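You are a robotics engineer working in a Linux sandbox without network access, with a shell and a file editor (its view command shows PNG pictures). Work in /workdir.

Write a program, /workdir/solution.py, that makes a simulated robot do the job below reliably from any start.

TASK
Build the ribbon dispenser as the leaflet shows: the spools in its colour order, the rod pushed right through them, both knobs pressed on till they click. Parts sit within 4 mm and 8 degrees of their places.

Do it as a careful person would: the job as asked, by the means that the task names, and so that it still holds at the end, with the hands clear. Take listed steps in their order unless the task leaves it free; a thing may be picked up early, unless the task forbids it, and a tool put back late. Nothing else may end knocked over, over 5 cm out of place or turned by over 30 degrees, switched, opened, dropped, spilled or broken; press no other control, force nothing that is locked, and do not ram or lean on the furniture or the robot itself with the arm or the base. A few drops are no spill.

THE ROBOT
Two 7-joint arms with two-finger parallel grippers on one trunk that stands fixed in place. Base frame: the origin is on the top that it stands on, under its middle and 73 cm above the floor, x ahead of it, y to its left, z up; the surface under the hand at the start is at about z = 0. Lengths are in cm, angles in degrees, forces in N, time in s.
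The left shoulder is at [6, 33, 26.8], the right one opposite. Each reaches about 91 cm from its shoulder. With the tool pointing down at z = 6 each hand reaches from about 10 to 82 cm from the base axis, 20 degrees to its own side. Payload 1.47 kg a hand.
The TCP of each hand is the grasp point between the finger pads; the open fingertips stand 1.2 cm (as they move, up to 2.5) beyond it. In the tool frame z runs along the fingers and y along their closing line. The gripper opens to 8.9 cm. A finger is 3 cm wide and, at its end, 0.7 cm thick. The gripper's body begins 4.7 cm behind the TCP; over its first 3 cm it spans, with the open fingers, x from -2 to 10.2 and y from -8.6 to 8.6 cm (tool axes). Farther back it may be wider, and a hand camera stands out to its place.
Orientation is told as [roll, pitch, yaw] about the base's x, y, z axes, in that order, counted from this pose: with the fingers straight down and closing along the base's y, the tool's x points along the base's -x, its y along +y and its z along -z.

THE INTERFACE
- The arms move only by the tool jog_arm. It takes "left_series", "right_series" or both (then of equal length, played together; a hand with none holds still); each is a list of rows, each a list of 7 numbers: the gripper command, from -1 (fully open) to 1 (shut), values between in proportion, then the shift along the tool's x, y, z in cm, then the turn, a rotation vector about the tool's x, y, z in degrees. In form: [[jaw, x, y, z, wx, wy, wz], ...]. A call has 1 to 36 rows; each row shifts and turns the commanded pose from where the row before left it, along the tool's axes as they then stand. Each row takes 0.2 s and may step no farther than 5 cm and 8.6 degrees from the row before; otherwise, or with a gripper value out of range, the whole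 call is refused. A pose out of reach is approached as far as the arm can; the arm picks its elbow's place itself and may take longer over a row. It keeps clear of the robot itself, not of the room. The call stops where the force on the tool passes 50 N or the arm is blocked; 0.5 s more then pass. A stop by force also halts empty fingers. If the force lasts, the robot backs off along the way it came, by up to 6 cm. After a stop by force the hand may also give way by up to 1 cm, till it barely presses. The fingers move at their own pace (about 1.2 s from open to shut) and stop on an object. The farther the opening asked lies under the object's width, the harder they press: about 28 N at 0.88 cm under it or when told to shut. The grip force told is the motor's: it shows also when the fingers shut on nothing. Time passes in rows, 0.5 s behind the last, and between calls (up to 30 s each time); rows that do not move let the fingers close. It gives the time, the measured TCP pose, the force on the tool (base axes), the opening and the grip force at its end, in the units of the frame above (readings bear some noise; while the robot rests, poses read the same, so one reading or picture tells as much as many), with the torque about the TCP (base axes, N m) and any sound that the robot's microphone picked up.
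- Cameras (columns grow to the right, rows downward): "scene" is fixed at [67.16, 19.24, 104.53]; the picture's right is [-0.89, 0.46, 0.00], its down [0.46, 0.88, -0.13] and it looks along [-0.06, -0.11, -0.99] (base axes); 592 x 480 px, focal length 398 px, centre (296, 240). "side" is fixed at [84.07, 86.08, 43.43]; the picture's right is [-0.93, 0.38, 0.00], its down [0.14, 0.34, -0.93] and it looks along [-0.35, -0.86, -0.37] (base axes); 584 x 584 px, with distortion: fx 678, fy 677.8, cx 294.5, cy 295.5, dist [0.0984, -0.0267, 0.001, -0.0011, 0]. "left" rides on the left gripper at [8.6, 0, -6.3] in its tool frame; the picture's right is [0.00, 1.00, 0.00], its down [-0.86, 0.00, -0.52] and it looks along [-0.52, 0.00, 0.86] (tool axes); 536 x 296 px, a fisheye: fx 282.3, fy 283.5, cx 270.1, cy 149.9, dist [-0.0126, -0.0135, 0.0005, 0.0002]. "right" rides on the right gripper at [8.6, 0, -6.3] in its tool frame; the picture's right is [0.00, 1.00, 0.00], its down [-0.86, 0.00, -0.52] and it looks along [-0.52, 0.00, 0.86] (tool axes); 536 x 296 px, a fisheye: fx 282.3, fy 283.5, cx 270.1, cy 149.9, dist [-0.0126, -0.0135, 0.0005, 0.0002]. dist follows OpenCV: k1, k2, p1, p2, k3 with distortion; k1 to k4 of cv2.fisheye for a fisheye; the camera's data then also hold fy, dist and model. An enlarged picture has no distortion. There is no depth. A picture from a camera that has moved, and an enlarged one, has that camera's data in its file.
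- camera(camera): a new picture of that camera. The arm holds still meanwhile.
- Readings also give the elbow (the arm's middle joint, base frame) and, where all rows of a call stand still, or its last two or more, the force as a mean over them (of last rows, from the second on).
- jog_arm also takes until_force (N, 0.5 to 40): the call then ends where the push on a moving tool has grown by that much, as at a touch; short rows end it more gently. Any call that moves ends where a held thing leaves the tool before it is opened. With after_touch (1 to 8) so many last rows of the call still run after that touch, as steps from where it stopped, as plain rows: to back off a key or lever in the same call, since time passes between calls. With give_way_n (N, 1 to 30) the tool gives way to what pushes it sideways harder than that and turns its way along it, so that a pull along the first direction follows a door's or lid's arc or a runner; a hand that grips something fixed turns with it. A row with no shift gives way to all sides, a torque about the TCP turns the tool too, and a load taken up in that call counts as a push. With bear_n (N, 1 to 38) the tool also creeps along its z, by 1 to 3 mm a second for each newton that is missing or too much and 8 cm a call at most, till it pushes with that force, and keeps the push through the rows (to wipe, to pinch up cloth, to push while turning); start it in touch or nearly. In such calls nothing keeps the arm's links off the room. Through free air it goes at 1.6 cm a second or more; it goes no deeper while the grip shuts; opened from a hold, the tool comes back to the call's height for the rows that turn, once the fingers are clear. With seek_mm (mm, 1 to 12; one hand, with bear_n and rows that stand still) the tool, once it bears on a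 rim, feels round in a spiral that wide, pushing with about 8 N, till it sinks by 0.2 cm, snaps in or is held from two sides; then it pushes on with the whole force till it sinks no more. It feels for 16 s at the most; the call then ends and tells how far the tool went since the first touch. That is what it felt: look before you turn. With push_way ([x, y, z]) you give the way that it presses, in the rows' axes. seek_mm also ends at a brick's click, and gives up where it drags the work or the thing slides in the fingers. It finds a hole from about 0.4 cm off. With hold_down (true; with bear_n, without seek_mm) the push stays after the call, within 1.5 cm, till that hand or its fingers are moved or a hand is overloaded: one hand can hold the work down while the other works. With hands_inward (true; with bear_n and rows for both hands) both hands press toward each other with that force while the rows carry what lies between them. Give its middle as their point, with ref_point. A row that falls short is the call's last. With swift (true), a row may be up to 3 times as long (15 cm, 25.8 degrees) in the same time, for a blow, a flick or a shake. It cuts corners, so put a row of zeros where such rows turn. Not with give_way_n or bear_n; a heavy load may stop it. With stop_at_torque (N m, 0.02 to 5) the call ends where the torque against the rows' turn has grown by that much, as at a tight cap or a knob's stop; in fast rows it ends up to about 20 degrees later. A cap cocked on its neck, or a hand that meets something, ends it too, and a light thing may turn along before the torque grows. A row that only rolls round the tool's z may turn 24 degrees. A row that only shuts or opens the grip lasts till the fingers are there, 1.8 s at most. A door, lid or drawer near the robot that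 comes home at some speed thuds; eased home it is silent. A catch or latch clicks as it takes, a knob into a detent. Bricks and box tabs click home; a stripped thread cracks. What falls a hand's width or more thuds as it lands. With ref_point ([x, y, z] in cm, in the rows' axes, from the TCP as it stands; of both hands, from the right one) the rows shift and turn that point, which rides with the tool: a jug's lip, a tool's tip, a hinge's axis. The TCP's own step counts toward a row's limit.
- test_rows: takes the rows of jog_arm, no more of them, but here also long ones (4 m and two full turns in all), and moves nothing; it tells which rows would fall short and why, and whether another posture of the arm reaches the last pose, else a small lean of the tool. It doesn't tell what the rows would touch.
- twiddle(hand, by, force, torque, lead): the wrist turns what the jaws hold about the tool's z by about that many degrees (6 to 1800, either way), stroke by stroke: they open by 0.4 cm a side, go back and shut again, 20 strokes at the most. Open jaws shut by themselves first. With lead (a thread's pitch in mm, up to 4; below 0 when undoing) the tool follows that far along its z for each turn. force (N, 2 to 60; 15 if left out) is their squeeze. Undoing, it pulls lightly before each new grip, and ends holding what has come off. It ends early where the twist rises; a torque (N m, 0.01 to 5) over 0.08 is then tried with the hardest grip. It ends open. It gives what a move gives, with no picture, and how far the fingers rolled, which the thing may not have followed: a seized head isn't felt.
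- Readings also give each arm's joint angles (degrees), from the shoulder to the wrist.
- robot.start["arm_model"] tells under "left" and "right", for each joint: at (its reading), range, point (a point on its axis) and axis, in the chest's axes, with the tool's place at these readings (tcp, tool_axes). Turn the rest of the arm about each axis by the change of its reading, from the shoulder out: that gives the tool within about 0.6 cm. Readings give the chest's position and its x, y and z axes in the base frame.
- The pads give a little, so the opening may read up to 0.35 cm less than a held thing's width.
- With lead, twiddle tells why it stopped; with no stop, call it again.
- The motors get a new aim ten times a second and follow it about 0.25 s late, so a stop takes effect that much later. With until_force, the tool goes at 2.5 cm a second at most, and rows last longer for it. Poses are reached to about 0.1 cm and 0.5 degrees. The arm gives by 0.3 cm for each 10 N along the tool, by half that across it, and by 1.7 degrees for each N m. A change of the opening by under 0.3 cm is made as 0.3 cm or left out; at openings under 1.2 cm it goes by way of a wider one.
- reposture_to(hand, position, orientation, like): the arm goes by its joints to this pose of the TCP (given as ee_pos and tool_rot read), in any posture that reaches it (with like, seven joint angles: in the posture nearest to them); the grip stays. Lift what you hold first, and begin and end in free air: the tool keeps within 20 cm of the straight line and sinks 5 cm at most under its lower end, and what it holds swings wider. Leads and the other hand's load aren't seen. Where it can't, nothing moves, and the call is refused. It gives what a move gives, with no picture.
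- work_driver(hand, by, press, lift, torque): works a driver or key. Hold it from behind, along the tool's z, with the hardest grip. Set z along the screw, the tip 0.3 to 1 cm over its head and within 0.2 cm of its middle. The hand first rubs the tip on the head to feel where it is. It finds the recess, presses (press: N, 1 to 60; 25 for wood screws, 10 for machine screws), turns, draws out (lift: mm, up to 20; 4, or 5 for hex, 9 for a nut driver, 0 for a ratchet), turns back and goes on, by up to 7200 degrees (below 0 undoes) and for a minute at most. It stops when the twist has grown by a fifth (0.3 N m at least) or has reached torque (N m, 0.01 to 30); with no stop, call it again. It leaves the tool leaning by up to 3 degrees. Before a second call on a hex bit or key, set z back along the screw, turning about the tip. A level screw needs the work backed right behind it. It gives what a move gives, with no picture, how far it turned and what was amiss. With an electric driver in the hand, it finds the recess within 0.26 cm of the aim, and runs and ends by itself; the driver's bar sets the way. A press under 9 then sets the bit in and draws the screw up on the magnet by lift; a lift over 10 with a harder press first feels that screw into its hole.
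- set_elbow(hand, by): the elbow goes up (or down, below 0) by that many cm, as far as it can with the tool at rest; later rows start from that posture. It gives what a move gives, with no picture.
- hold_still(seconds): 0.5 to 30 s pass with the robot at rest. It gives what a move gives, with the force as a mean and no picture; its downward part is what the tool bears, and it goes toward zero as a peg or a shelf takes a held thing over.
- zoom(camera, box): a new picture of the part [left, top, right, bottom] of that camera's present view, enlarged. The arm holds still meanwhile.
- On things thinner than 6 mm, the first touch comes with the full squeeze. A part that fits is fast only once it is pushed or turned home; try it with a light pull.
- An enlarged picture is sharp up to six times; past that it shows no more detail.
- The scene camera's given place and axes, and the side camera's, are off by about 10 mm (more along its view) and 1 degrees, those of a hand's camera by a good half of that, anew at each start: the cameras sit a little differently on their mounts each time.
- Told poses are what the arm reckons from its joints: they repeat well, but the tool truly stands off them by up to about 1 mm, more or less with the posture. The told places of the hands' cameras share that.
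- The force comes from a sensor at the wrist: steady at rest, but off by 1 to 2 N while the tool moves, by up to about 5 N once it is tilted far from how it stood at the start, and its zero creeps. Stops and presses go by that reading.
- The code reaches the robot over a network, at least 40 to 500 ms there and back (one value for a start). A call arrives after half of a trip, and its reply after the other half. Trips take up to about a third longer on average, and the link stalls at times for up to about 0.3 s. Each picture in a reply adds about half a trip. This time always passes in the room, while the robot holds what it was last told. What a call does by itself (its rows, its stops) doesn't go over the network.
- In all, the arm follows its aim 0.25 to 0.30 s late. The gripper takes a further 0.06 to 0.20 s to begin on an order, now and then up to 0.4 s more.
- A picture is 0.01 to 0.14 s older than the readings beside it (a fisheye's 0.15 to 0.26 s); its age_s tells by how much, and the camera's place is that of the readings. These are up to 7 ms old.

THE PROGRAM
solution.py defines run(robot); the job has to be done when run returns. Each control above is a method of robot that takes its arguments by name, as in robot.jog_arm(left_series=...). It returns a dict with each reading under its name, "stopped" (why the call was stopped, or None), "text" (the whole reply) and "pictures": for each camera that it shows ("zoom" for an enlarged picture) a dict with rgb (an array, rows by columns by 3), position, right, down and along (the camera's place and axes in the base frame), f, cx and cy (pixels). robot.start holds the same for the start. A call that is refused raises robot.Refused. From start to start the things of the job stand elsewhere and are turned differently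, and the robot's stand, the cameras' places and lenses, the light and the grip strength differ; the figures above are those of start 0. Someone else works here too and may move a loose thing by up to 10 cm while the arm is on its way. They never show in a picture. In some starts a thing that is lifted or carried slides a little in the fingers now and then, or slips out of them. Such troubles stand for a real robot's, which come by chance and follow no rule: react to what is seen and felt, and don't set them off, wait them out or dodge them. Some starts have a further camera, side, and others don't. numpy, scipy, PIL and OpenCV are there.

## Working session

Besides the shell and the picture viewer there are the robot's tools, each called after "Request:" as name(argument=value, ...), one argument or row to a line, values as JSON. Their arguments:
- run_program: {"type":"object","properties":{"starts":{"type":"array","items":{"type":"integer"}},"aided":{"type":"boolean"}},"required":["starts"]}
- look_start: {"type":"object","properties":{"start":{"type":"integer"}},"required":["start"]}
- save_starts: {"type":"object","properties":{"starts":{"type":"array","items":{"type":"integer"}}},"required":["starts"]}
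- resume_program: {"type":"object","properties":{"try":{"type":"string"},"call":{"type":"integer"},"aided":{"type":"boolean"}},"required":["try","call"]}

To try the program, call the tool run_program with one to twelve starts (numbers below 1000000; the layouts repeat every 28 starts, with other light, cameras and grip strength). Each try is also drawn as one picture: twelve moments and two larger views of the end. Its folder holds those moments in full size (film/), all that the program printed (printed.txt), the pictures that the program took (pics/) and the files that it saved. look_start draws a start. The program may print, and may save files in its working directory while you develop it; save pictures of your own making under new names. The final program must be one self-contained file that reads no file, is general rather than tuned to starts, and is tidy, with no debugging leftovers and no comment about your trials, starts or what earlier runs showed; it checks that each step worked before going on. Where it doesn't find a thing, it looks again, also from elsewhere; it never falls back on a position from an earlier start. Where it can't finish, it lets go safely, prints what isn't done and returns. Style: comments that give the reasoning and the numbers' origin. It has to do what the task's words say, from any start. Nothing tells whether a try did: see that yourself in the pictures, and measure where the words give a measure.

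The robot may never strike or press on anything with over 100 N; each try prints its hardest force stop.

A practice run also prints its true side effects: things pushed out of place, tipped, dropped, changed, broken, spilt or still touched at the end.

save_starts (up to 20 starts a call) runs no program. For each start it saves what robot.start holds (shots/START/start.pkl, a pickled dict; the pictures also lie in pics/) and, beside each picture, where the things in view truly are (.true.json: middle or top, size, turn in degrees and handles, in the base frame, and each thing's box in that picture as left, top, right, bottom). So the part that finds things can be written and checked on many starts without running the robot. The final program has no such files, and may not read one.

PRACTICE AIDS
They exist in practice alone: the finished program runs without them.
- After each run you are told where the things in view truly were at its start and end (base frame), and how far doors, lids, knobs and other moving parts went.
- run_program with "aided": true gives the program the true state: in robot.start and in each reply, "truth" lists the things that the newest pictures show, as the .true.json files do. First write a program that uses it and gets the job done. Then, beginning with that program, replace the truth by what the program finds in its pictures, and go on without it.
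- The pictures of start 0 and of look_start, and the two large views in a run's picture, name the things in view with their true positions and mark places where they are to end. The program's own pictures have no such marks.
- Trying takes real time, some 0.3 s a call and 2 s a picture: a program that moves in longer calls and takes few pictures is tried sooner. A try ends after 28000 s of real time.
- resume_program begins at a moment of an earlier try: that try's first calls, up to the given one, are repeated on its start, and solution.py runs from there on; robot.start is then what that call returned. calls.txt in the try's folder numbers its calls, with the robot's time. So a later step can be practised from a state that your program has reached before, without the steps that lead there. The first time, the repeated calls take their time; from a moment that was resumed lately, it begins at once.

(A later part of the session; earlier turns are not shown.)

```bash
cd /workdir && cat src/i_job.py
```

```text
# --------------------------------------------------------------------------------------------------
# Building
# --------------------------------------------------------------------------------------------------

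# Where to aim, in units of what a chamfer takes up: twice straight at the place, then at two rings round it.
AIMS = [(0, 0)] * 2 + [(radius * np.cos(angle), radius * np.sin(angle)) for radius, first in ((1, 90), (2, 0))
                       for angle in np.radians(first + np.array([0, 180, 60, 240, 120, 300]))]
FIRM_TOUCH = 9    # N: slides a part down a chamfer
CLICK_FORCE = 42  # N: push fits take up to about 35 N; the arm stops itself at 50
PLAY = 0.35       # cm: as far beside its seat a part may be seen; the task allows 0.4
ROD_CLEAR = ROD_LENGTH + 1.8  # with the handle this far out, the tip is in plain sight and clear of the base


class Builder(Finder):
    def __init__(self, robot):
        super().__init__(robot)
        self.leaflet_home = None  # where it is to go back to, if it had to make way

    # ---- Choosing a grasp

    def plan(self, part, start, goal):
        """The hand, the grasp, and the tool's poses for taking the part and for setting it at the goal; or None."""
        def options(hand, frame, grasp):
            tools = [frame @ grasp.tool for frame in part.alike(frame)]
            return [(angle_between(tool[:3, 2], -Z), hand.lean_and_roll(tool)[1], tool) for tool in tools
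                    if tool[2, 2] < -0.5 and hand.reaches(tool)]

        def usable(hand, tool, width):
            if id(tool) not in checked:
                checked[id(tool)] = (
                    self.room(tool, width, part) > 0.1 and self.arm_fits(hand, tool)
                    and all(self.arm_fits(hand, shift(z=up) @ tool @ shift(z=-back)) for up, back in ((5, 0), (0, 5)))
                    and self.way_in(tool, width + 0.6, part) and self.route(hand, tool @ shift(z=-5)))
            return checked[id(tool)]

        plans, checked = [], {}
        far_end = apply(goal, ROD_LENGTH * Y) if part.kind is RODS else start[:3, 3]
        open_side = self.base.frame[:3, :3] @ part.open_side
        to_seat = np.allclose(goal, self.base.frame @ part.seat)
        for hand, grasp in itertools.product(self.hands, part.kind.grasps):
            # Best are the nearer hand, upright fingers, a wrist far from its stops and a camera with a free view.
            cost = grasp.cost + np.linalg.norm(far_end - hand.shoulder) / 10
            plans += [(cost + (lean0 + lean1) / 10 + abs(roll1 - roll0) / 120 + (max(abs(roll0), abs(roll1)) / 150) ** 4
                       - 0.7 * place[:3, 0] @ open_side, hand, grasp, pick, place)
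                      for (lean0, roll0, pick), (lean1, roll1, place)
                      in itertools.product(options(hand, start, grasp), options(hand, goal, grasp))]
        for cost, hand, grasp, pick, place in sorted(plans, key=lambda plan: plan[0]):
            # Leaning over the spools, the camera would see neither a plate's tenon nor its slot.
            blind = part.kind is PLATES and to_seat and place[:3, 2] @ open_side > 0.4 and place[:3, 0] @ open_side < 0
            if not blind and usable(hand, place, grasp.width) and usable(hand, pick, grasp.width):
                log('plan', part.name, hand.side, cost, hand.lean_and_roll(pick), hand.lean_and_roll(place), len(plans), len(checked))
                return hand, grasp, pick, place
        return None

    def way_in(self, tool, opening, part):
        """Whether the fingers, opened that far, get to the part without touching anything else."""
        return all(self.room(tool @ shift(z=-back), opening, part) > 0.1 for back in (0, 1.5, 3, 5))

    def tool_for(self, hand, part, goal, near):
        """The tool's pose, near the given one, that brings the held part to the goal."""
        return part.nearest_alike(goal, near @ hand.load.frame) @ inverse(hand.load.frame)

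    # ---- Close looks

    def measure(self, hand, part, doubt):
        """The part's exact place, from just over it. One view tells depth poorly: doubt is that of its known height."""
        skin = apply(part.frame, part.shape.skin)
        view = hand.look(surroundings(skin[np.linalg.norm((skin - hand.tool[:3, 3])[:, :2], axis=1) < 11], 0.7))
        fit = best_fit(part.shape, [part.frame], grid(spread(1, 0.1), spread(1, 0.1), spread(doubt, 0.2)), [view],
                       (0.5, 0.5, doubt, 0.3, 0.3, 3), self.things(part), blur=0.08, pivot=pose(part.point))
        log('measure', part.name, fit.quality, fit.point, difference(part.frame, fit.frame))
        if fit.quality < (PLAINLY_SEEN if part.kind is BARS else SEEN):
            raise Mishap(f"the {part.name} isn't where it should be")
        part.frame = fit.frame

    def measure_load(self, hand):
        """How the held part sits. Between the flat pads it can only slide, or turn about their closing line.

        One view hardly tells a shift along the line of sight. So the plainest account is taken that no other clearly
        betters: the part sits as it was taken, or it has slid along the fingers, or it has slid some other way.
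        """
        load, round_the_pads = hand.load, grid((-1, 5), (-3, 3), (0, 5))
        view = hand.look(apply(hand.tool, np.vstack([apply(load.frame, load.shape.skin), round_the_pads])))
        held, pivot = hand.tool @ load.frame, hand.tool @ shift(z=1.5)
        tilt = 0.01 if load.shape is ROD else 24  # the gleam on the rod would feign a tilt
        reach, least = (4, PLAINLY_SEEN) if load.shape is BAR else (1.5, SEEN)
        slack = np.array([0.3, 0.08, 0.3, 0.3, tilt / 8, 0.3])
        frames = [pivot @ turn(Y, angle) @ inverse(pivot) @ held for angle in spread(tilt, 2)]
        fit = Fit(load.shape, held, [view], slack * (1, 1, 0.01, 1, 1, 1), self.things(), 0.15, pivot)
        log(' load', fit.quality, difference(pivot, fit.frame @ inverse(held) @ pivot), hand.width)
        for sideways, inward in ((0.01, 0), (reach, 1.5)):
            if not inward or fit.quality < least + 0.1:
                along = spread(1.5 + inward, 0.1) - inward  # a knock may drive it far in; farther out it would fall
                offsets = grid(spread(sideways, 0.1), [0], along) @ hand.tool[:3, :3].T
                slid = best_fit(load.shape, frames, offsets, [view], slack * (sideways, 1, 1, 1, 1, 1), self.things(),
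                                blur=0.08, pivot=pivot)
                if slid.quality > fit.quality + 0.08:
                    log(' slid', slid.quality, difference(pivot, slid.frame @ inverse(held) @ pivot))
                    fit = slid
        if fit.quality < least or not hand.holding:
            raise Mishap("the held part isn't seen between the fingers")
        load.frame = inverse(hand.tool) @ fit.frame
        return view

    def measure_base(self, hand, views, mark, doubt=0.02):
        """The base has play in its cleats and the mat may creep: its place anew, and its heading, in doubt by so much.

        The mark is what is looked for: the base itself, or a part that sits on it without play.
        """
        screens = self.things(mark) + ([Thing(hand.load.shape, hand.tool @ hand.load.frame)] if hand.load else [])
        slack, pivot = (0.05, 0.05, 1e-4, 1e-4, 1e-4, doubt), pose(hand.tool[:3, 3])
        guess = hand.base @ inverse(self.base.frame) @ mark.frame
        fit = Fit(mark.shape, guess, views, slack, screens, 0.07, pivot)
        frames = [pivot @ turn(Z, spin) @ inverse(pivot) @ guess for spin in spread(2 * doubt, 0.25)]
        moved = best_fit(mark.shape, frames, grid(spread(0.6, 0.04), spread(0.6, 0.04), [0]), views, slack, screens,
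                         blur=0.03, pivot=pivot)
        log(' base', fit.quality, fit.count, difference(guess, fit.frame)[[0, 1, 5]], moved.quality, difference(guess, moved.frame)[[0, 1, 5]])
        if moved.quality > fit.quality + max(0.03, 12 / (fit.count + 1)):  # a dozen points may agree by chance
            fit = moved
        if fit.quality > SEEN:
            self.move_base(fit.frame @ inverse(guess))
        elif fit.quality < 0.2 and fit.count > 80:
            raise Mishap("the base isn't where it was")

    # ---- Taking and setting down

    def pick(self, hand, part, grasp, tool):
        hand.opening = opening = grasp.width + (1.2 if self.way_in(tool, grasp.width + 1.2, part) else 0.6)
        self.travel(hand, tool @ shift(z=-5), then=tool)
        before = part.frame
        self.measure(hand, part, 0.02)
        tool = part.nearest_alike(part.frame, before) @ inverse(before) @ tool
        stopped = (hand.feel(tool @ shift(z=-4), tool @ shift(z=-0.6), force=6, step=0.5)
                   or hand.feel(tool, force=6, step=0.2))
        log(' at', stopped, difference(tool, hand.tool), hand.force)
        if apart(hand.tool, tool)[0] > 0.4:
            raise Mishap(f"the fingers met something on the way to the {part.name}")
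        if stopped:  # on the mat
            hand.move(shift(z=0.15) @ hand.tool)
        hand.set_opening(grasp.width - 1.0)
        log(' grip', hand.width, hand.force)
        if not -0.4 < hand.width - grasp.width < 0.2:  # the pads give
            hand.set_opening(opening)
            raise Mishap(f"the fingers missed the {part.name}")
        hand.load, part.frame = Thing(part.shape, inverse(hand.tool) @ part.frame), None

    def lift(self, hand, part):
        if hand.feel(shift(z=2.5) @ hand.aim, force=FIRM_TOUCH + 3, step=0.5):
            self.let_go(hand, part)
            raise Mishap(f"the {part.name} is stuck")

    def lower(self, hand, part, seat, place):
        """Sets the held part into its pocket or on to its pins: by sight, and then by feel."""
        def height():
            return part.off(hand.tool @ hand.load.frame, hand.base @ seat)[1]

        up, lever = shift(z=part.kind.hover), part.shape.bounds.half.max()
        # Once the bar is on, it hides the base near the pins and serves as the mark instead.
        mark = next((other for other in self.parts if other.kind is BARS and other.done), self.base)
        place = self.tool_for(hand, part, hand.base @ seat, place)
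        self.travel(hand, shift(z=1.5) @ up @ place, then=place)
        for x, y in AIMS:
            if hand.feel(up @ place, force=6, step=0.4):  # it has slid down in the fingers
                hand.move(shift(z=0.7) @ hand.tool)
            self.measure_base(hand, [self.measure_load(hand), hand.look()], mark)
            goal = hand.base @ shift(0.13 * x, 0.13 * y) @ seat @ turn(Z, 0.5 * x * np.sign(y))
            place = self.tool_for(hand, part, goal, place)
            hand.settle(up @ place, lever)
            log(' hover', difference(up @ place, hand.tool))
            touched = hand.feel(shift(z=-0.3 - part.kind.hover) @ hand.aim, force=LIGHT_TOUCH, step=0.15)
            log(' down', touched, height(), difference(place, hand.tool), hand.force)
            if height() > 0.2:
                hand.press(FIRM_TOUCH, floor=place[2, 3] + 0.2)
                self.measure_load(hand)
                log(' pressed', height())
            elif not touched:
                self.measure_load(hand)
            if height() < part.kind.caught:
                return
        raise Mishap(f"the {part.name} doesn't go in")

    def fingers_over(self, hand, point, yaw, opening):
        """Brings the fingertips over the point, closing across this heading; gives the tool's pose for touching it."""
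        tools = [pose(point + fingertip(opening) * Z) @ turn(Z, yaw + side) @ FINGERS_DOWN for side in (0, 180)]
        tool = min(filter(hand.reaches, tools), key=lambda tool: abs(hand.lean_and_roll(tool)[1]), default=tools[0])
        hand.opening = opening
        self.travel(hand, shift(z=2.5) @ tool)
        hand.set_opening(opening)
        return tool

    def let_go(self, hand, part):
        part.frame, hand.load = hand.tool @ hand.load.frame, None
        hand.set_opening(hand.width + 0.65)
        hand.move(hand.tool @ shift(z=-5), step=1.0)

    # ---- The rod

    def strung(self, frame):
        """The spools and plates that a rod in this pose passes through."""
        return [part for part in self.parts if part.kind in (SPOOLS, PLATES) and part.frame is not None
                and Thing(ROD, frame).distance(part.point[None]) < 1.2]

    def point_rod(self, hand, tip):
        """Notes that the held rod, turned about its handle's middle, points at this place."""
        handle = hand.load.frame @ shift(y=1.2)
        hand.load.frame = handle @ swing(-Y, apply(inverse(hand.tool @ handle), tip)) @ shift(y=-1.2)

    def sight_tip(self, hand, rod):
        """The rod's tip is out of its own hand's sight, so the other hand looks how it stands to the first hole.

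        The rod may have tipped in the fingers, as far as down to the mat. Gives how far the tip was from its aim.
        """
        helper, plate = next(other for other in self.hands if other is not hand), self.parts[self.parts.index(rod) - 1]
        held = helper.base @ inverse(hand.base) @ hand.tool @ hand.load.frame
        tip = held @ shift(y=-ROD_LENGTH)
        views = [helper.look(apply(tip, grid((-2, 2), (-3.5, 2), (-3.5, 2.5))))
                 for yaws, pitches in (((30, 15, 45, 150), (20, 5)), ((100, 80, 120, 150), (0, -15)))
                 if self.go_and_see(helper, apply(tip, -0.6 * Y), self.yaws(*yaws), pitches, 19, alone=False)]
        self.park(helper)
        if len(views) < 2:
            return 0
        hole = best_fit(PLATE, [helper.base @ plate.seat], grid(*[spread(0.3, 0.06)] * 3), views,
                        (0.1, 0.1, 0.1, 0.3, 0.3, 0.3), self.things(plate), blur=0.05)
        seen = best_fit(ROD_TIP, [held @ turn(X, tilt) @ shift(y=-ROD_LENGTH) for tilt in spread(8, 2)],
                        grid(spread(1, 0.1), spread(0.5, 0.1), spread(0.5, 0.1)) @ tip[:3, :3].T, views,
                        (0.2, 0.2, 0.2, 0.1, 0.1, 0.1), self.things(), blur=0.06, tries=5)
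        log(' tip', hole.quality, difference(helper.base @ plate.seat, hole.frame)[:3], seen.quality, difference(tip, seen.frame)[:3])
        for k, view in enumerate(views): save_view(view, [hole, seen], f'tip{self.robot.n}_{k}')
        if min(hole.quality, seen.quality) < SEEN:
            raise Mishap("the rod's tip isn't seen before the first hole")
        self.point_rod(hand, (hand.base @ plate.seat)[:3, 3] + seen.point - hole.point)
        return apart(seen.frame, tip)[0]

    def thread(self, hand, rod, place):
        """Pushes the rod through the row, a hand's width at a time, till its handle meets the plate.

        It goes in without force. Where it doesn't, it is drawn right out and aimed anew.
        """
        def ends():
            """The handle and the tip, from the mouth of the first hole: y is outward along the axis."""
            return apply(inverse(hand.base @ rod.seat) @ hand.tool @ hand.load.frame, [0 * Y, -ROD_LENGTH * Y])

        def tool(out, x=0, z=0):
            """With the handle on the axis and that far out, and the tip that far aside."""
< truncated lines 245-292 >
...s width, down the middle of the ways that are free. False if that is no remedy."""
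        if self.leaflet_home is not None or not fallen(self.leaflet[0].frame):
            return False
        skin = np.vstack([apply(thing.frame, thing.shape.skin) for thing in self.leaflet])
        others = [*self.things(*self.leaflet), Thing(UNCHARTED, self.base.frame),
                  *[Thing(part.shape, self.base.frame @ part.seat) for part in self.parts]]
        ways = [way for way in (turn(Z, yaw)[:3, 0] for yaw in range(0, 360, 10))
                if all(other.distance(skin + step * way) > other.distance(skin, upto=0.8) - 0.3
                       for step in range(1, 10) for other in others)]
        if ways:
            board, way = self.leaflet[0].frame, unit(sum(ways))
            self.leaflet_home = pose(3 * way) @ board  # short of what it lay against, and within the 5 cm allowed
            self.slide_leaflet(pose(9 * way) @ board)
        return bool(ways)

    def slide_leaflet(self, goal):
        """With the fingers astride its ridge and bearing on it lightly, till it is seen at the goal.

        It may slew on the way, so it is led by the end that is near the work.
        """
        for _ in range(6):
            board = self.leaflet[0].frame
            yaw, way = heading(board[:3, 1]), (goal - board)[:3, 3] * (1, 1, 0)
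            log('slide', way, yaw)
            if np.linalg.norm(way) < 1.2:
                return
            ridge = apply(board @ LEAFLET_TO_FOOT, [-12 * Y, 12 * Y])
            spot = ridge[np.linalg.norm(ridge - self.base.point, axis=1).argmin()]
            hand, middle = self.nearest_hand(spot), pose(board[:3, 3])
            tool = self.fingers_over(hand, spot, yaw, opening=2.0)
            hand.feel(shift(z=-3.5) @ tool, force=LIGHT_TOUCH)
            log(' ridge', hand.tool[:3, 3] - tool[:3, 3], hand.force)
            end = pose(way) @ middle @ turn(Z, heading(goal[:3, 1]) - yaw) @ inverse(middle) @ hand.aim
            hand.jog([*np.zeros((8, 6)), *hand.steps_to([end], 0.4)], bear_n=6)  # the push builds up in the still rows
            log(' slid', hand.tool[:3, 3] - tool[:3, 3], hand.force)
            self.set_leaflet(shift(*(hand.tool - tool)[:2, 3]) @ board)
            hand.set_opening(5.0)
            hand.move(shift(z=5) @ hand.tool, step=1.0)
            next(self.surveys())
        raise Mishap("the leaflet doesn't slide as it should")

    # ---- One part from its place to its seat

    def carry(self, part):
        lock = {SPOOLS: RODS, PLATES: RODS, BARS: KNOBS}.get(part.kind)
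        if any(other.done and other.kind is lock for other in self.parts):
            raise Lost(f"the {part.name} sits askew and is locked in")
        seat, (hand, grasp, tool, place) = self.next_move(part)
        self.pick(hand, part, grasp, tool)
        if part.kind is RODS and seat is part.seat:
            self.thread(hand, part, place)
            self.let_go(hand, part)
        else:
            self.lift(hand, part)
            self.lower(hand, part, seat, place)
            self.let_go(hand, part)
            part.frame = part.nearest_alike(hand.base @ seat, part.frame)
            self.measure(hand, part, part.kind.caught)

    def next_move(self, part):
        """To its seat or, where no grasp serves both places, to a free place from which it can be taken further."""
        if part.kind is BARS and abs(part.frame[2, 0]) > 0.9:
            self.tip_over(part)
            raise Mishap(f"the {part.name} lay on its narrow side")
        base, homes = self.base.frame, self.free_homes(part)
        for place in [part.seat, *homes]:
            if plan := self.plan(part, part.frame, base @ place):
                return place, plan
        for place in self.open_places(part) if self.plan(part, part.frame, part.frame) else ():
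            plan = self.plan(part, part.frame, base @ place)
            if plan and any(self.plan(part, base @ place, base @ further) for further in [part.seat, *homes]):
                return place, plan
        if any(other.home is not None and apart(base @ other.home, part.frame)[0] < 0.5 for other in self.parts):
            if not self.make_way():
                raise Lost(f"the {part.name} or its place is out of reach")
            return self.next_move(part)
        self.shove(part)
        raise Mishap(f"no grasp for the {part.name} where it lay")

    def tip_over(self, bar):
        """No grasp turns the bar about its length; so it is rolled on to its broad side under the fingertips.

        They bear on the leading half of its top alone. Covering all of it, they would hold it upright.
        """
        hand, skin = self.nearest_hand(bar.point), apply(bar.frame, BAR.skin) + 0.3 * Z
        way = max((side * unit(bar.frame[:3, 2] * (1, 1, 0)) for side in (-1, 1)),
                  key=lambda way: min(thing.distance(skin + 1.6 * way) for thing in self.things(bar)))
        tool = self.fingers_over(hand, bar.point + 0.8 * (Z + way), heading(bar.frame[:3, 1]), opening=0)
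        hand.feel(shift(z=-0.5) @ tool, force=LIGHT_TOUCH - 1, step=0.15)
        log(' on bar', hand.tool[2, 3] - tool[2, 3], hand.force)
        tool = shift(z=-0.15) @ hand.tool  # for a push of 4 N
        hand.move(tool, pose(1.4 * way) @ tool, step=0.2)

    def shove(self, part):
        """With shut fingers, pushes a part that lies too near something out into the open."""
        def room(offset):
            return min(thing.distance(skin + offset + 0.3 * Z, 3) for thing in self.things(part))

        def free(tool):
            return hand.reaches(tool) and self.room(tool, 0, part) > 0.1 and self.arm_fits(hand, tool)

        hand, skin = self.nearest_hand(part.point), apply(part.frame, part.shape.skin)
        middle = (skin.min(0) + skin.max(0)) / 2
        pushes = [length * turn(Z, yaw)[:3, 0] for length in (4, 8, 12) for yaw in self.yaws(*range(0, 360, 15))]
        pushes = [push for push in pushes if all(room(offset) > -0.15 for offset in np.linspace(0, push, 9)[1:])]
        pushes.sort(key=room, reverse=True)
        outward = unit(np.cross(middle - hand.shoulder, Z))  # leaning about this, the fingers reach farther
        for lean, push, aside, roll in itertools.product((0, 30), pushes, (0, -1.2, 1.2), (90, -90)):
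            behind = turn(Z, heading(push)) @ shift(((skin - middle) @ unit(push)).min() - 1.5, aside) @ turn(Z, roll)
            start = (pose(middle + behind[:3, 3]) @ turn(outward, lean)
                     @ pose((fingertip(0) - 0.05) * Z, behind[:3, :3]) @ FINGERS_DOWN)
            if all(free(pose(offset) @ start) for offset in np.linspace(0, push, 9)):
                hand.opening = 0
                self.travel(hand, shift(z=5) @ start, then=start)
                hand.set_opening(0)
                hand.feel(start, pose(push) @ start, force=LIGHT_TOUCH + 1)
                return

    def free_homes(self, part):
        """Where parts of its kind lay at first and none lies now."""
        kin = [other for other in self.parts if other.kind is part.kind]
        taken = [other.point for other in kin if other.frame is not None]
        return [other.home for other in sorted(kin, key=lambda other: other is not part) if other.home is not None
                and all(np.linalg.norm((self.base.frame @ other.home)[:3, 3] - point) > 1.5 for point in taken)][:3]

    def open_places(self, part):
        """A dozen ways for it to lie on the most open spot of the mat."""
        spots = grid(range(0, 18, 2), range(-30, 31, 2), [-BASE_HEIGHT])
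        room = np.min([thing.distances(apply(self.base.frame, spots)) for thing in self.things(part)], axis=0)
        return [pose(spots[room.argmax()]) @ rest for rest in part.kind.rests[::len(part.kind.rests) // 13 + 1]]

    def caught(self, part):
        """Whether it stands in its seat, though perhaps not all the way down."""
        beside, over = part.off(part.frame, self.base.frame @ part.seat)
        log(' off', part.name, beside, over)
        return beside < PLAY and over < part.kind.caught + 0.1

    def press_home(self, part, force):
        """With shut fingers on its top; their height tells whether it is down."""
        hand = self.nearest_hand(part.point)
        top = apply(hand.base @ part.seat, part.shape.painted.mean(0) * (1, 1, 0)
                    + (part.shape.bounds.centre + part.shape.bounds.half) * Z)
        tool = self.fingers_over(hand, top, heading(hand.base[:3, 0]), opening=0)
        hand.feel(shift(z=-0.5) @ tool, force=LIGHT_TOUCH, step=0.2)
        log(' top', hand.tool[2, 3] - tool[2, 3], hand.force)
        if hand.tool[2, 3] < tool[2, 3] + part.kind.caught + 0.1:
            hand.press(force, floor=tool[2, 3] - 0.5)
        over = hand.tool[2, 3] - tool[2, 3]
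        log(' top', over, hand.clicks)
        hand.move(shift(z=4) @ tool, step=1.0)
        if abs(over) > 0.3:
            raise Mishap(f"the {part.name} isn't home")

    def install(self, part, sure=True):
        clicks = sum(hand.clicks for hand in self.hands)
        for attempt in range(7):
            log('==', part.name, attempt, 'call', self.robot.n, 't', self.robot.t)
            try:
                if not sure or part.frame is None:
                    self.locate(part)
                    if part.kind is RODS and not self.strung(part.frame):  # it may have knocked a part askew
                        self.mend(self.parts[:self.parts.index(part)])
                if not self.caught(part):
                    self.carry(part)
                if not self.caught(part):
                    raise Mishap(f"the {part.name} isn't in its place yet")
                if part.kind is KNOBS:
                    self.press_home(part, CLICK_FORCE)
                    if sum(hand.clicks for hand in self.hands) == clicks:
                        self.press_home(part, CLICK_FORCE + 3)
                elif part.kind is BARS or part.off(part.frame, self.base.frame @ part.seat)[1] > 0.25:
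                    self.press_home(part, FIRM_TOUCH + 3 * attempt)
                part.frame, part.done = self.base.frame @ part.seat, True
                return
            except (Mishap, self.robot.Refused) as mishap:
                log('MISHAP', mishap, self.robot.n)
                print(f"{part.name}: {mishap}")
                self.free_hands(part)
                sure = False
        raise Lost(f"the {part.name} can't be put in its place")

    def put_back(self, hand, part):
        for place in self.free_homes(part) + self.open_places(part):
            tool = self.tool_for(hand, part, hand.base @ place, hand.tool)
            if hand.reaches(tool) and self.arm_fits(hand, tool) and self.room(tool, hand.width + 0.6) > 0.1:
                return self.lower(hand, part, place, tool)

    def free_hands(self, part):
        """After a mishap: sets down what is still held, and rises out of the work."""
        for hand in self.hands:
            with contextlib.suppress(Mishap, self.robot.Refused):
                if hand.load and hand.holding:
                    if part.kind is RODS:
                        self.unthread(hand)
                    self.lift(hand, part)
                    self.put_back(hand, part)
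            with contextlib.suppress(Mishap, self.robot.Refused):
                if hand.load and hand.holding:
                    hand.feel(shift(z=-hand.tool[2, 3]) @ hand.tool, force=LIGHT_TOUCH)
            with contextlib.suppress(Mishap, self.robot.Refused):
                if hand.load:
                    self.let_go(hand, part)
                elif hand not in self.away:
                    hand.move(hand.tool @ shift(z=-4), step=1.0)

    # ---- The whole job

    def inspect(self, parts):
        """Looks along the base, takes its pose anew, and gives those of the parts that aren't seen in their seats."""
        hand, views = self.nearest_hand(apply(self.base.frame, ROD_LENGTH * Y)), []
        for y, yaw in ((-9, -35), (0, 0), (9, 35)):
            spot = apply(hand.base, (2, y, 1))
            if self.go_and_see(hand, spot, self.yaws(yaw, 0, -70, -110), (0, -20), 22):
                views.append(hand.look(apply(hand.base, grid((-4, 7), (y - 7, y + 7), [1]))))
        self.measure_base(hand, views, self.base, doubt=0.5)
        doubtful = []
        for part in parts:
            goal, slack, screens = hand.base @ part.seat, (0.2, 0.2, 0.2, 1, 1, 1), self.things(part)
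            offsets = grid(spread(0.3, 0.1), spread(1.5 if part.kind is RODS else 0.3, 0.1), spread(0.3, 0.1))
            fit = max(Fit(part.shape, goal, views, slack, screens),
                      best_fit(part.shape, [goal], offsets @ goal[:3, :3].T, views, slack, screens, blur=0.08, tries=1),
                      key=lambda fit: fit.quality)
            log(' inspect', part.name, fit.quality, fit.count, part.off(fit.frame, goal))
            if fit.quality < SEEN or max(part.off(fit.frame, goal)) > PLAY:
                doubtful.append(part)
        return doubtful

    def mend(self, parts):
        """Puts those of the parts in anew that aren't in their seats."""
        try:
            doubtful = self.inspect(parts)
        except (Mishap, self.robot.Refused) as mishap:
            print(f"Looking again: {mishap}")
            next(self.surveys())
            doubtful = self.inspect(parts)
        for part in doubtful:
            part.done = False
            self.install(part, sure=False)

    def build(self):
        """In the leaflet's order, with a look at the work before the rod, after it, and at the end."""
        rod = next(index for index, part in enumerate(self.parts) if part.kind is RODS)
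        for stage in (self.parts[:rod], [self.parts[rod]], self.parts):
            for part in stage:
                if not part.done:
                    self.install(part)
            self.mend(stage)

    def tidy_up(self):
        chores = [functools.partial(self.park, hand) for hand in self.hands]
        if self.leaflet_home is not None:
            chores.insert(0, functools.partial(self.slide_leaflet, self.leaflet_home))
        for chore in chores:
            try:
                chore()
            except (Lost, Mishap, self.robot.Refused) as trouble:
                print(f"Not tidied up: {trouble}")


def run(robot):
    robot = Spy(robot)
    builder = Builder(robot)
    try:
        try:
            builder.take_stock()
        except (Mishap, robot.Refused) as mishap:
            print(f"Looking again: {mishap}")
            builder.take_stock()
        builder.build()
    except (Lost, Mishap, robot.Refused) as trouble:
        print(f"Stopped: {trouble}")
    builder.tidy_up()
    left = [part.name for part in builder.parts if not part.done] if builder.parts else ["all of it"]
    print(f"Not done: {', '.join(left)}." if left else "The dispenser is built.")
    log('END', robot.n, robot.t, [h.clicks for h in builder.hands])
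```

```bash
cd /workdir && sed -n 243,296p src/i_job.py; cat src/f_plan.py; cat mc.py; cat t45.py; cat off.py
```

```text
        def tool(out, x=0, z=0):
            """With the handle on the axis and that far out, and the tip that far aside."""
            goal = hand.base @ rod.seat @ shift(y=out) @ swing(-Y, np.array([x, -ROD_LENGTH, z]))
            return self.tool_for(hand, rod, goal, place)

        if not self.strung(hand.tool @ hand.load.frame):
            self.lift(hand, rod)
            self.travel(hand, tool(ROD_CLEAR + 1))
            hand.move(tool(ROD_CLEAR), step=0.3)
        for misses, aim in enumerate(0.2 * np.array(AIMS[:6])):
            blocked = False
            while not blocked and ends()[0][1] > 1.2:
                if ends()[0][1] > 4:  # nearer, the plate hides the handle
                    self.measure_load(hand)
                tip = ends()[1]
                if tip[1] > 0:
                    for _ in range(3):  # a large correction is checked once it is made
                        hand.settle(tool(ROD_CLEAR), 10)
                        if self.sight_tip(hand, rod) < 0.8:
                            break
                elif tip[2] < -0.2:  # the holes bear it up
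                    self.point_rod(hand, apply(hand.base @ rod.seat, (*tip[:2], -0.2)))
                out = ends()[0][1]
                blocked = hand.feel(tool(out, *aim), tool(max(out - 8, 0.8), *aim),
                                    force=LIGHT_TOUCH + misses / 2, step=0.2)
                log(' push', blocked, ends().round(2).tolist(), hand.force)
            if ends()[0][1] <= 1.2:  # the tip is out of the far plate
                hand.feel(tool(-0.25, *aim), force=LIGHT_TOUCH, step=0.06)
                log(' push', 'end', ends().round(2).tolist(), hand.force)
            if ends()[0][1] < 0.2:
                return
            self.unthread(hand)
        raise Mishap("the rod doesn't go through")

    def unthread(self, hand):
        """Draws the held rod back along itself, out of all that it passes through."""
        rod = hand.tool @ hand.load.frame
        if parts := self.strung(rod):
            way = ROD_CLEAR + max(apply(inverse(rod), part.point)[1] + part.shape.bounds.half[1] for part in parts)
            end = pose(way * rod[:3, 1]) @ hand.aim
            # Where it binds in a hole, a steady pull would drag the mat along; short tugs gain a mm or two each.
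            while all(hand.feel(end, force=LIGHT_TOUCH + 2, step=0.5) for _ in range(10)):
                before, way = way, apart(hand.tool, end)[0]
                if way > before - 0.5:
                    raise Mishap("the rod is stuck")

    # ---- A fallen leaflet that overhangs the work

    def make_way(self):
        """Slides it a hand's width, down the middle of the ways that are free. False if that is no remedy."""
        if self.leaflet_home is not None or not fallen(self.leaflet[0].frame):
            return False
        skin = np.vstack([apply(thing.frame, thing.shape.skin) for thing in self.leaflet])
        others = [*self.things(*self.leaflet), Thing(UNCHARTED, self.base.frame),
# --------------------------------------------------------------------------------------------------
# The kinds of part: how each may lie, and how it can be held
# --------------------------------------------------------------------------------------------------

@dataclasses.dataclass(eq=False)
class Grasp:
    tool: np.ndarray  # in the part's axes
    width: float
    cost: float


@dataclasses.dataclass(eq=False)
class Kind:
    shape: Shape
    flips: list        # half turns that leave the part as it was
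    spin_axis: object  # the axis about which it is round, if any
    rests: list        # how it may lie on a flat top
    leanings: list     # how it may lie against something
    grasps: list
    hover: float       # how far over its place it hangs for the last look: just clear of what it goes in or on
    caught: float      # from this height down, its place holds it from all sides


def across(point, width, lean, beside, below, cost=0.0):
    """From above, closing along the part's x and leaning towards +y; with the camera to the -y and the +y side.

    The corners of the 3 cm pads reach by beside to the -y side of the point, and by below under it.
    """
    tip = np.add(point, (0, 1.5 * np.cos(np.radians(lean)) - beside, 1.5 * np.sin(np.radians(lean)) - below))
    tool = pose(tip) @ turn(X, -lean) @ shift(z=fingertip(width))
    return [Grasp(tool @ turn(Z, side) @ FINGERS_DOWN, width, cost) for side in (-90, 90)]


def grasps(point, width, *ways):
    return [grasp for way in ways for grasp in across(point, width, *way)]


def lengthwise(point, length, depth):
    """For a part that lies on its -y side: from straight above, closing along its z."""
    return [Grasp(pose(point) @ turn(Y, 90) @ grasp.tool, length, 3) for grasp in across(0 * Z, length, 90, depth, 1.5)]


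def half_turns(*axes):
    return [np.eye(4)] + [turn(axis, 180) for axis in axes]


def all_round(height, tilts, step, sweep=360, spins=(0,)):
    return [turn(Z, yaw) @ shift(z=height) @ turn(X, tilt) @ turn(Y, spin)
            for tilt in tilts for spin in spins for yaw in np.arange(0, sweep, step)]


# Spools stand 0.56 cm apart, too near for a finger, so they go in by their rims. The pads end short of the
# neighbour, 1.46 cm aside, and of the base, 1.5 cm below. Leaning grasps reach farther. Those that end within the
# part's own thickness take it off a flat top after a fall: to stand it up or, from straight above, to lay it elsewhere.
SPOOLS = Kind(
    SPOOL, half_turns(Z), Y, all_round(0.9, [90], 360) + all_round(2.5, [0], 10, 180),
    all_round(2.2, range(15, 90, 15), 15),
    grasps((0, 0, 0), 5.0, (0, 1.1, 0.85), (15, 1.15, 1.2), (30, 1.2, 1.25), (42, 1.2, 1.25, 1), (42, 2.0, 1.0),
           (55, 2.0, 1.0), (32, 0.7, 1.25, 2), (42, 0.7, 1.25, 4), (65, 0.6, 1.4, 1), (90, 0.65, 1.5), (90, 0, 1.5, 3)),
    hover=1.6, caught=0.6)
# Plates stand as near to the spools, so they too are held by their edges.
PLATES = Kind(
    PLATE, half_turns(Z), None, all_round(0.3, [90], 10) + all_round(3.5, [0], 10, 180),
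    all_round(1.5, (45, 70), 15, spins=range(0, 360, 30)),
    grasps((0, 0, 0), 5.6, (0, 0.9, 1.1), (20, 1.2, 1.25), (35, 1.6, 1.25), (32, 0.12, 1.3, 2), (42, 0.12, 1.3, 4),
           (90, 0.12, 1.5)) + lengthwise((0, 0, 0.15), 6.3, 0.12), hover=2.0, caught=0.9)
# The pads stay 0.4 cm behind the handle's face, so that it can go right up to the plate.
RODS = Kind(
    ROD, half_turns(), Y, all_round(0.9, [1.1], 1.5), all_round(2, (-10, -5, 5, 10), 1.5),
    grasps((0, 1.9, 0), 1.8, (0, 1.5, 1.15), (0, 1.5, 0.65, 1)), hover=1.0, caught=0.4)
# The bar is held off its middle, so that the camera looks down on one of its holes.
BARS = Kind(
    BAR, half_turns(X, Y, Z), None, all_round(0.5, [0], 2, 180) + all_round(0.8, [0], 2, 180, [90]),
    all_round(1.5, (6, 12), 2, spins=(0, 90)),
    [across((0, y, 0), 1.6, 0, 1.5, 0.3, cost)[1] for y, cost in ((3.5, 0), (6, 4))], hover=2.4, caught=1.2)
KNOBS = Kind(
    KNOB, half_turns(), Z, [pose()] + all_round(0.9, [90], 15) + all_round(1.7, [180], 360),
    all_round(1, (40, 140), 30),
    grasps((0, 0, 0.7), 1.8, (0, 1.5, 0.45), (32, 0.7, 1.05, 2), (42, 0.7, 1.2, 4), (90, 0.65, 1.5))[1:]
    + lengthwise((0, 0, 0.85), 1.7, 0.65), hover=1.4, caught=0.52)


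class Part(Thing):
    """Its frame is None while it is held or lost.

    In the base's axes are its seat, its home, where it first lay, and the side from which its seat is best seen.
    """

    def __init__(self, kind, name, seat, open_side, paint=None):
        super().__init__(kind.shape, None)
        self.kind, self.name, self.seat, self.open_side, self.home = kind, name, seat, open_side, None
        self.paint, self.done = paint or kind.shape.paint, False

    def alike(self, frame):
        """The poses that leave the part looking the same as in this one."""
        frames, axis = [frame @ flip for flip in self.kind.flips], self.kind.spin_axis
        if axis is None:
            return frames
        if axis is Y:  # count the spins from the one that has z on top
            frames = [frame @ turn(Y, np.degrees(np.arctan2(frame[2, 0], frame[2, 2]))) for frame in frames]
        return [frame @ turn(axis, spin) for frame in frames for spin in range(0, 360, 5 if axis is Y else 15)]

    def nearest_alike(self, frame, other):
        """Of the poses alike to frame, the one that is turned least from the other."""
        frames, axis = [frame @ flip for flip in self.kind.flips], self.kind.spin_axis
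        if axis is not None:
            frames = [pose(frame[:3, 3]) @ swing(other[:3, :3] @ axis, frame[:3, :3] @ axis) @ pose(axes=other[:3, :3])
                      for frame in frames]
        return min(frames, key=lambda frame: apart(frame, other)[1])

    def off(self, frame, goal):
        """How far any of its painted points lies beside its place at the goal, and how far over it."""
        offsets = apply(frame, self.shape.painted) - apply(self.nearest_alike(goal, frame), self.shape.painted)
        return np.linalg.norm(offsets[:, :2], axis=1).max(), offsets[:, 2].max()


def parts_in_order(colours):
    """The leaflet's steps: the spools one after the other, the end plates, the rod, the guide bar, the knobs."""
    ends = ((-1, "first"), (1, "second"))
    return [*[Part(SPOOLS, f"{colour} spool", shift(0, (place - 4.5) * POCKET_PITCH, AXLE_Z), Y, colour)
              for place, colour in enumerate(colours)],
            *[Part(PLATES, f"{name} end plate", shift(0, end * SLOT_Y, AXLE_Z), end * Y) for end, name in ends],
            Part(RODS, "rod", shift(0, SLOT_Y + 0.3, AXLE_Z), -Y),
            Part(BARS, "guide bar", shift(PIN_X, 0, COLLAR + 0.5), X),
            *[Part(KNOBS, f"{name} knob", shift(PIN_X, end * PIN_Y, COLLAR + 1), X) for end, name in ends]]
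# geometry-only Monte Carlo of recoveries: mc.py RUNDIR SEED N KINDS
exec(open('off.py').read())
import time,collections,io
np.set_printoptions(suppress=True, precision=1, linewidth=250)
EV=[]
def log(*a):
    if a[0]=='MISHAP': EV.append('!'+str(a[1])[:22])
    if a[0]=='plan': EV.append('%s%d/%d'%(a[2][0],np.linalg.norm(a[4][0]),np.linalg.norm(a[5][0])))
def make(d):
    S=states(d); n=[m for m in S if S[m][1]['parts'] and S[m][1]['parts'][12][2]][0]
    b,_,_=at(d,n); b.robot.t=0; b.robot.Refused=KeyboardInterrupt
    if fallen(b.leaflet[0].frame): b.leaflet_home=pose()
    for h in b.hands:
        def jog(steps,h=h,**o):
            h.tool=h.aim=functools.reduce(np.matmul,map(nudge,steps),h.aim)
            h.width=h.opening+1 if (h.load or b.grip) else h.opening
            h.joints[6]=h.roll_sense*h.lean_and_roll(h.tool)[1]
            return dict(stopped=None)
        h.jog=jog; h.swivel=lambda:0; h.swing_elbow=lambda s:0; h.untwist=lambda:0; h.look=lambda p=None:None; h.press=lambda *a,**k:0; h.force=np.zeros(3)
        def so(o,h=h):
            b.grip=0<o<h.opening and b.picking; h.opening=o; h.jog([]); b.grip=False
        h.set_opening=so
    b.grip=b.picking=False
    b.follow=lambda hand,targets,then=None: hand.move(*targets,step=3.5)
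    b.sight_tip=lambda *a:0; b.mend=b.measure=b.measure_load=b.measure_base=lambda *a,**k:None
    def ph(part,force): b.hands[0].clicks+=1
    b.press_home=ph
    pick0=b.pick
    def pick(*a):
        b.picking=True
        try: pick0(*a)
        finally: b.picking=False
    b.pick=pick
    def locate(part):
        for h in b.hands: b.park(h)
        f,part.frame=part.frame,None; f=settle(b,part,f)
        c=apply(f,part.shape.bounds.centre); n=0
        import builtins
        g=globals(); bf=g['best_fit']
        class Seen(Exception): pass
        def stop(*a,**k): raise Seen
        g['best_fit']=stop
        try: b.examine(part,f); part.frame=f; raise Lost('unseen')
        except Seen: part.frame=f
        finally: g['best_fit']=bf
    b.locate=locate
    sh0=b.shove
    def shove(part):
        got=[]
        for h in b.hands:
            def feel(*t,h=h,**k): got.append(t); Hand.feel(h,*t,**k)
            h.feel=feel
        try: sh0(part)
        finally:
            for h in b.hands: del h.feel
        if got:
            push=(got[-1][-1]-got[-1][0])[:3,3]; push-=unit(push)*0.5; c=pose(apply(part.frame,part.shape.bounds.centre))
            part.frame=pose(push)@c@turn(Z,rng.normal(0,15))@inverse(c)@part.frame; EV.append('shove%d'%np.linalg.norm(push))
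        else: EV.append('NOSHOVE')
    b.shove=shove
    return b
def settle(b,p,f):
    sk=some_of(p.shape.skin,300)
    for _ in range(60):
        d=min(t.distance(apply(f,sk)-0.1*Z) for t in b.ground+b.things(p))
        if d<-0.03: break
        f=shift(z=-max(d,0.1))@f
    return f
def home(b):
    for h in b.hands:
        h.tool=h.aim=shift(*h.shoulder[:2]+PARK_SPOTS[h.side],PARK_HEIGHT)@FINGERS_DOWN; h.load=None; h.opening=h.width=8.9; h.joints[6]=0; b.away.add(h); h.bumps=0
def stage(b,idx):
    B=b.base.frame; home(b)
    for i,p in enumerate(b.parts): p.frame=B@(p.seat if i<idx else p.home); p.done=i<idx
    return b.parts[idx]
def attempt(b,p,f):
    p.frame=f; EV.clear(); t=time.time()
    try:
        with contextlib.redirect_stdout(io.StringIO()): b.install(p,sure=False)
        r='ok'
    except Lost as e: r='LOST '+str(e)[-22:]
    g=inverse(b.base.frame)@f
    print(p.name,apply(g,p.shape.bounds.centre),Rotation.from_matrix(g[:3,:3]).as_euler('ZXY',degrees=True).round(),r,' '.join(EV),'%.0fs'%(time.time()-t),flush=True)
    return r=='ok'
def fall(b,p):
    B=b.base.frame
    while True:
        u=rng.uniform(); c=p.shape.bounds.centre; xy=(apply(p.home,c)*u+apply(p.seat,c)*(1-u))[:2]
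        long=p.kind in (RODS,BARS); xy=xy+rng.normal(0,1 if long else rng.choice([2,6]),2)
        rest=p.kind.rests[rng.integers(len(p.kind.rests))]
        if p.kind is SPOOLS and rng.uniform()<.7: rest=p.kind.rests[0]
        if p.kind is PLATES: rest=p.kind.rests[rng.integers(36)]
        if long and abs(heading(rest[:3,1])-90)>15: continue
        f=B@shift(*xy,8)@pose(-apply(rest,c)*(1,1,0))@rest; f=settle(b,p,f)
        low=apply(f,p.shape.skin)[:,2].min()
        if xy[0]<25 and min(t.distance(apply(f,p.shape.skin)) for t in b.things(p))>-0.15 and (long or low<1.3 or (abs(low-3.2)<.2 and -3<xy[0]<6 and abs(xy[1])<14)): return f
import warnings; warnings.simplefilter('ignore')
rng=np.random.default_rng(0)
if __name__=='__main__' and len(sys.argv)>2:
    b=make(sys.argv[1]); ok=0
    for k in range(int(sys.argv[3])):
        rng=np.random.default_rng([int(sys.argv[2]),k])
        kind=rng.choice(list(sys.argv[4])); idx=dict(s=rng.integers(10),p=10+rng.integers(2),r=12,b=13,k=14+rng.integers(2))[kind]
        p=stage(b,idx); print(k,end=' '); ok+=attempt(b,p,fall(b,p))
    print('OK',ok)
exec(open('mc.py').read())
b=make('runs/035_start2054'); B=b.base.frame
for yaw in (-105,-90,-75,-60):
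    p=stage(b,15); f=pose((32.8,-12.5,2.0))@turn(Z,45+yaw)@turn(X,90)@shift(z=-.85)
    attempt(b,p,f)
exec(open('/workdir/pre.py').read())
def log(*a): print(*a)
def loadpic(j):
    p=json.load(open(j)); p['rgb']=np.ascontiguousarray(cv2.imread(j[:-4]+'png')[...,::-1]); return p
def scene_of(d,group=0):
    js=sorted(glob.glob(d+'/pics/*.json'),key=lambda j:int(j.split('/')[-1].split('_')[0])); js=[j for j in js if 'true' not in j]
    whole=loadpic([j for j in js if 'scene' in j][1]); groups=[];last=-9
    for j in js:
        if 'zoom' in j and json.load(open(j))['position']==whole['position']:
            n=int(j.split('/')[-1].split('_')[0])
            if n>last+1: groups.append([])
            groups[-1].append(j);last=n
    return whole,[loadpic(j) for j in groups[group]]
def true_base(s):
    T=json.load(open(f'/workdir/shots/{s%28}/pics/000_scene.true.json'))['things']
    bar=[t for t in T if 'bar' in t['name']][0]
    return shift(*bar['centre'][:2],3.3)@turn(Z,bar['yaw']-90)@shift(-18.93),T
import ast
sys.path.insert(0,"/workdir")
from pic import pic
def calls(d):
    f=open(d+'/calls.pkl','rb');C=[]
    while 1:
        try:C.append(pickle.load(f))
        except EOFError:return C
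def calib(d,side):
    l=[l for l in open(d+'/log.txt') if l.startswith('calib '+side)][0]
    v=np.array(ast.literal_eval(l[l.index('['):l.index(']')+1]));h=float(l.split('] ')[1].split()[0])
    return v[:6],shift(v[6],v[7],h)@turn(Z,v[8])
def hand_view(d,call):
    "the View of a hand picture of a logged run"
    p=loadpic(pic(d,call)[:-3]+'json'); r=[r for n,_,_,r in calls(d) if n==call-1][0]
    side=min(('left','right'),key=lambda s:np.linalg.norm(np.subtract(r[s+'_ee_pos'],p['position'])))
    ms=[]
    for n,name,k,q in calls(d):
        if name=='hold_still' and len(ms)<12:
            try: pp=json.load(open(pic(d,n+1)[:-3]+'json'))
            except: continue
            if np.linalg.norm(np.subtract(q[side+'_ee_pos'],pp['position']))<12:
                ms.append(inverse(pose(q[side+'_ee_pos'],Rotation.from_euler('xyz',q[side+'_tool_rot'],degrees=True).as_matrix()@TOOL_AT_ZERO))@told_camera(pp))
    told=ms[0]@nudge(np.mean([difference(ms[0],m) for m in ms],axis=0))
    tool=pose(r[side+'_ee_pos'],(told_camera(p)@inverse(told))[:3,:3]); m,B=calib(d,side)
    v=View(p,tool@told@nudge(m),tool,[Thing(finger_screen(round(r[side+'_width'],1)),tool)]); v.base=B; v.side=side
    return v
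def tool_of(q,side): return pose(q[side+'_ee_pos'],Rotation.from_euler('xyz',q[side+'_tool_rot'],degrees=True).as_matrix()@TOOL_AT_ZERO)
def exact_view(d,call):
    "needs shots/<start>"
    st=pickle.load(open('/workdir/shots/%s/start.pkl'%d.split('start')[-1],'rb'))
    p=loadpic(pic(d,call)[:-3]+'json'); r=[r for n,_,_,r in calls(d) if n==call-1][0]
    side=min(('left','right'),key=lambda s:np.linalg.norm(np.subtract(r[s+'_ee_pos'],p['position'])))
    told=inverse(tool_of(st,side))@told_camera(json.load(open(pic(d,1 if side=='left' else 2)[:-3]+'json')))
    tool=pose(r[side+'_ee_pos'],(told_camera(p)@inverse(told))[:3,:3]); m,B=calib(d,side)
    v=View(p,tool@told@nudge(m),tool,[Thing(finger_screen(round(r[side+'_width'],1)),tool)]); v.base=B; v.side=side; return v
def zoom_calls(d): return [int(l.split()[0]) for l in open(d+'/calls.txt') if l.split()[0].isdigit() and l.split()[3]=='zoom']
def states(d):
    f=open(d+'/views.pkl','rb');C={}
    while 1:
        try: n,side,s=pickle.load(f); C[n]=(side,s)
        except EOFError:return C
class FakeRobot:
    def __init__(s,n): s.start=pickle.load(open(f'/workdir/shots/{n%28}/start.pkl','rb')); s.n=0
    def camera(s,camera): return s.start
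def restore(b,s):
    b.base.frame=s['base']; b.ground=[Thing(MAT,s['base']),Thing(TABLE,s['base'])]; b.scene_fix=s.get('scene_fix'); b.scene_cam=s.get('scene_cam')
    b.leaflet=[Thing((LEAFLET,LEAFLET_FOOT)[i%2],f) for i,f in enumerate(s['leaflet'])]
    b.holders=[Thing([RACK,PLATE_STAND,ROD_RESTS][i].shape,f) for i,f in s['holders']]
    b.parts=parts_in_order(list(RIBBONS))
    for p,x in zip(b.parts,s['parts']): p.frame,p.home,p.done=x
    for h,x in zip(b.hands,s['hands']):
        h.__dict__.update(x); h.load=x['load'] and Thing([SPOOL,PLATE,ROD,BAR,KNOB][x['load'][0]],x['load'][1])
def at(d,call):
    "builder, hand, view at a look of a logged run"
    side,s=states(d)[call]; b=Builder(FakeRobot(int(d.split('start')[-1]))); restore(b,s)
    h=b.hands[side=='right']; p=loadpic(pic(d,call)[:-3]+'json')
    return b,h,View(p,h.tool@h.mount,h.tool,[Thing(finger_screen(round(h.width,1)),h.tool)],h.grey)
```

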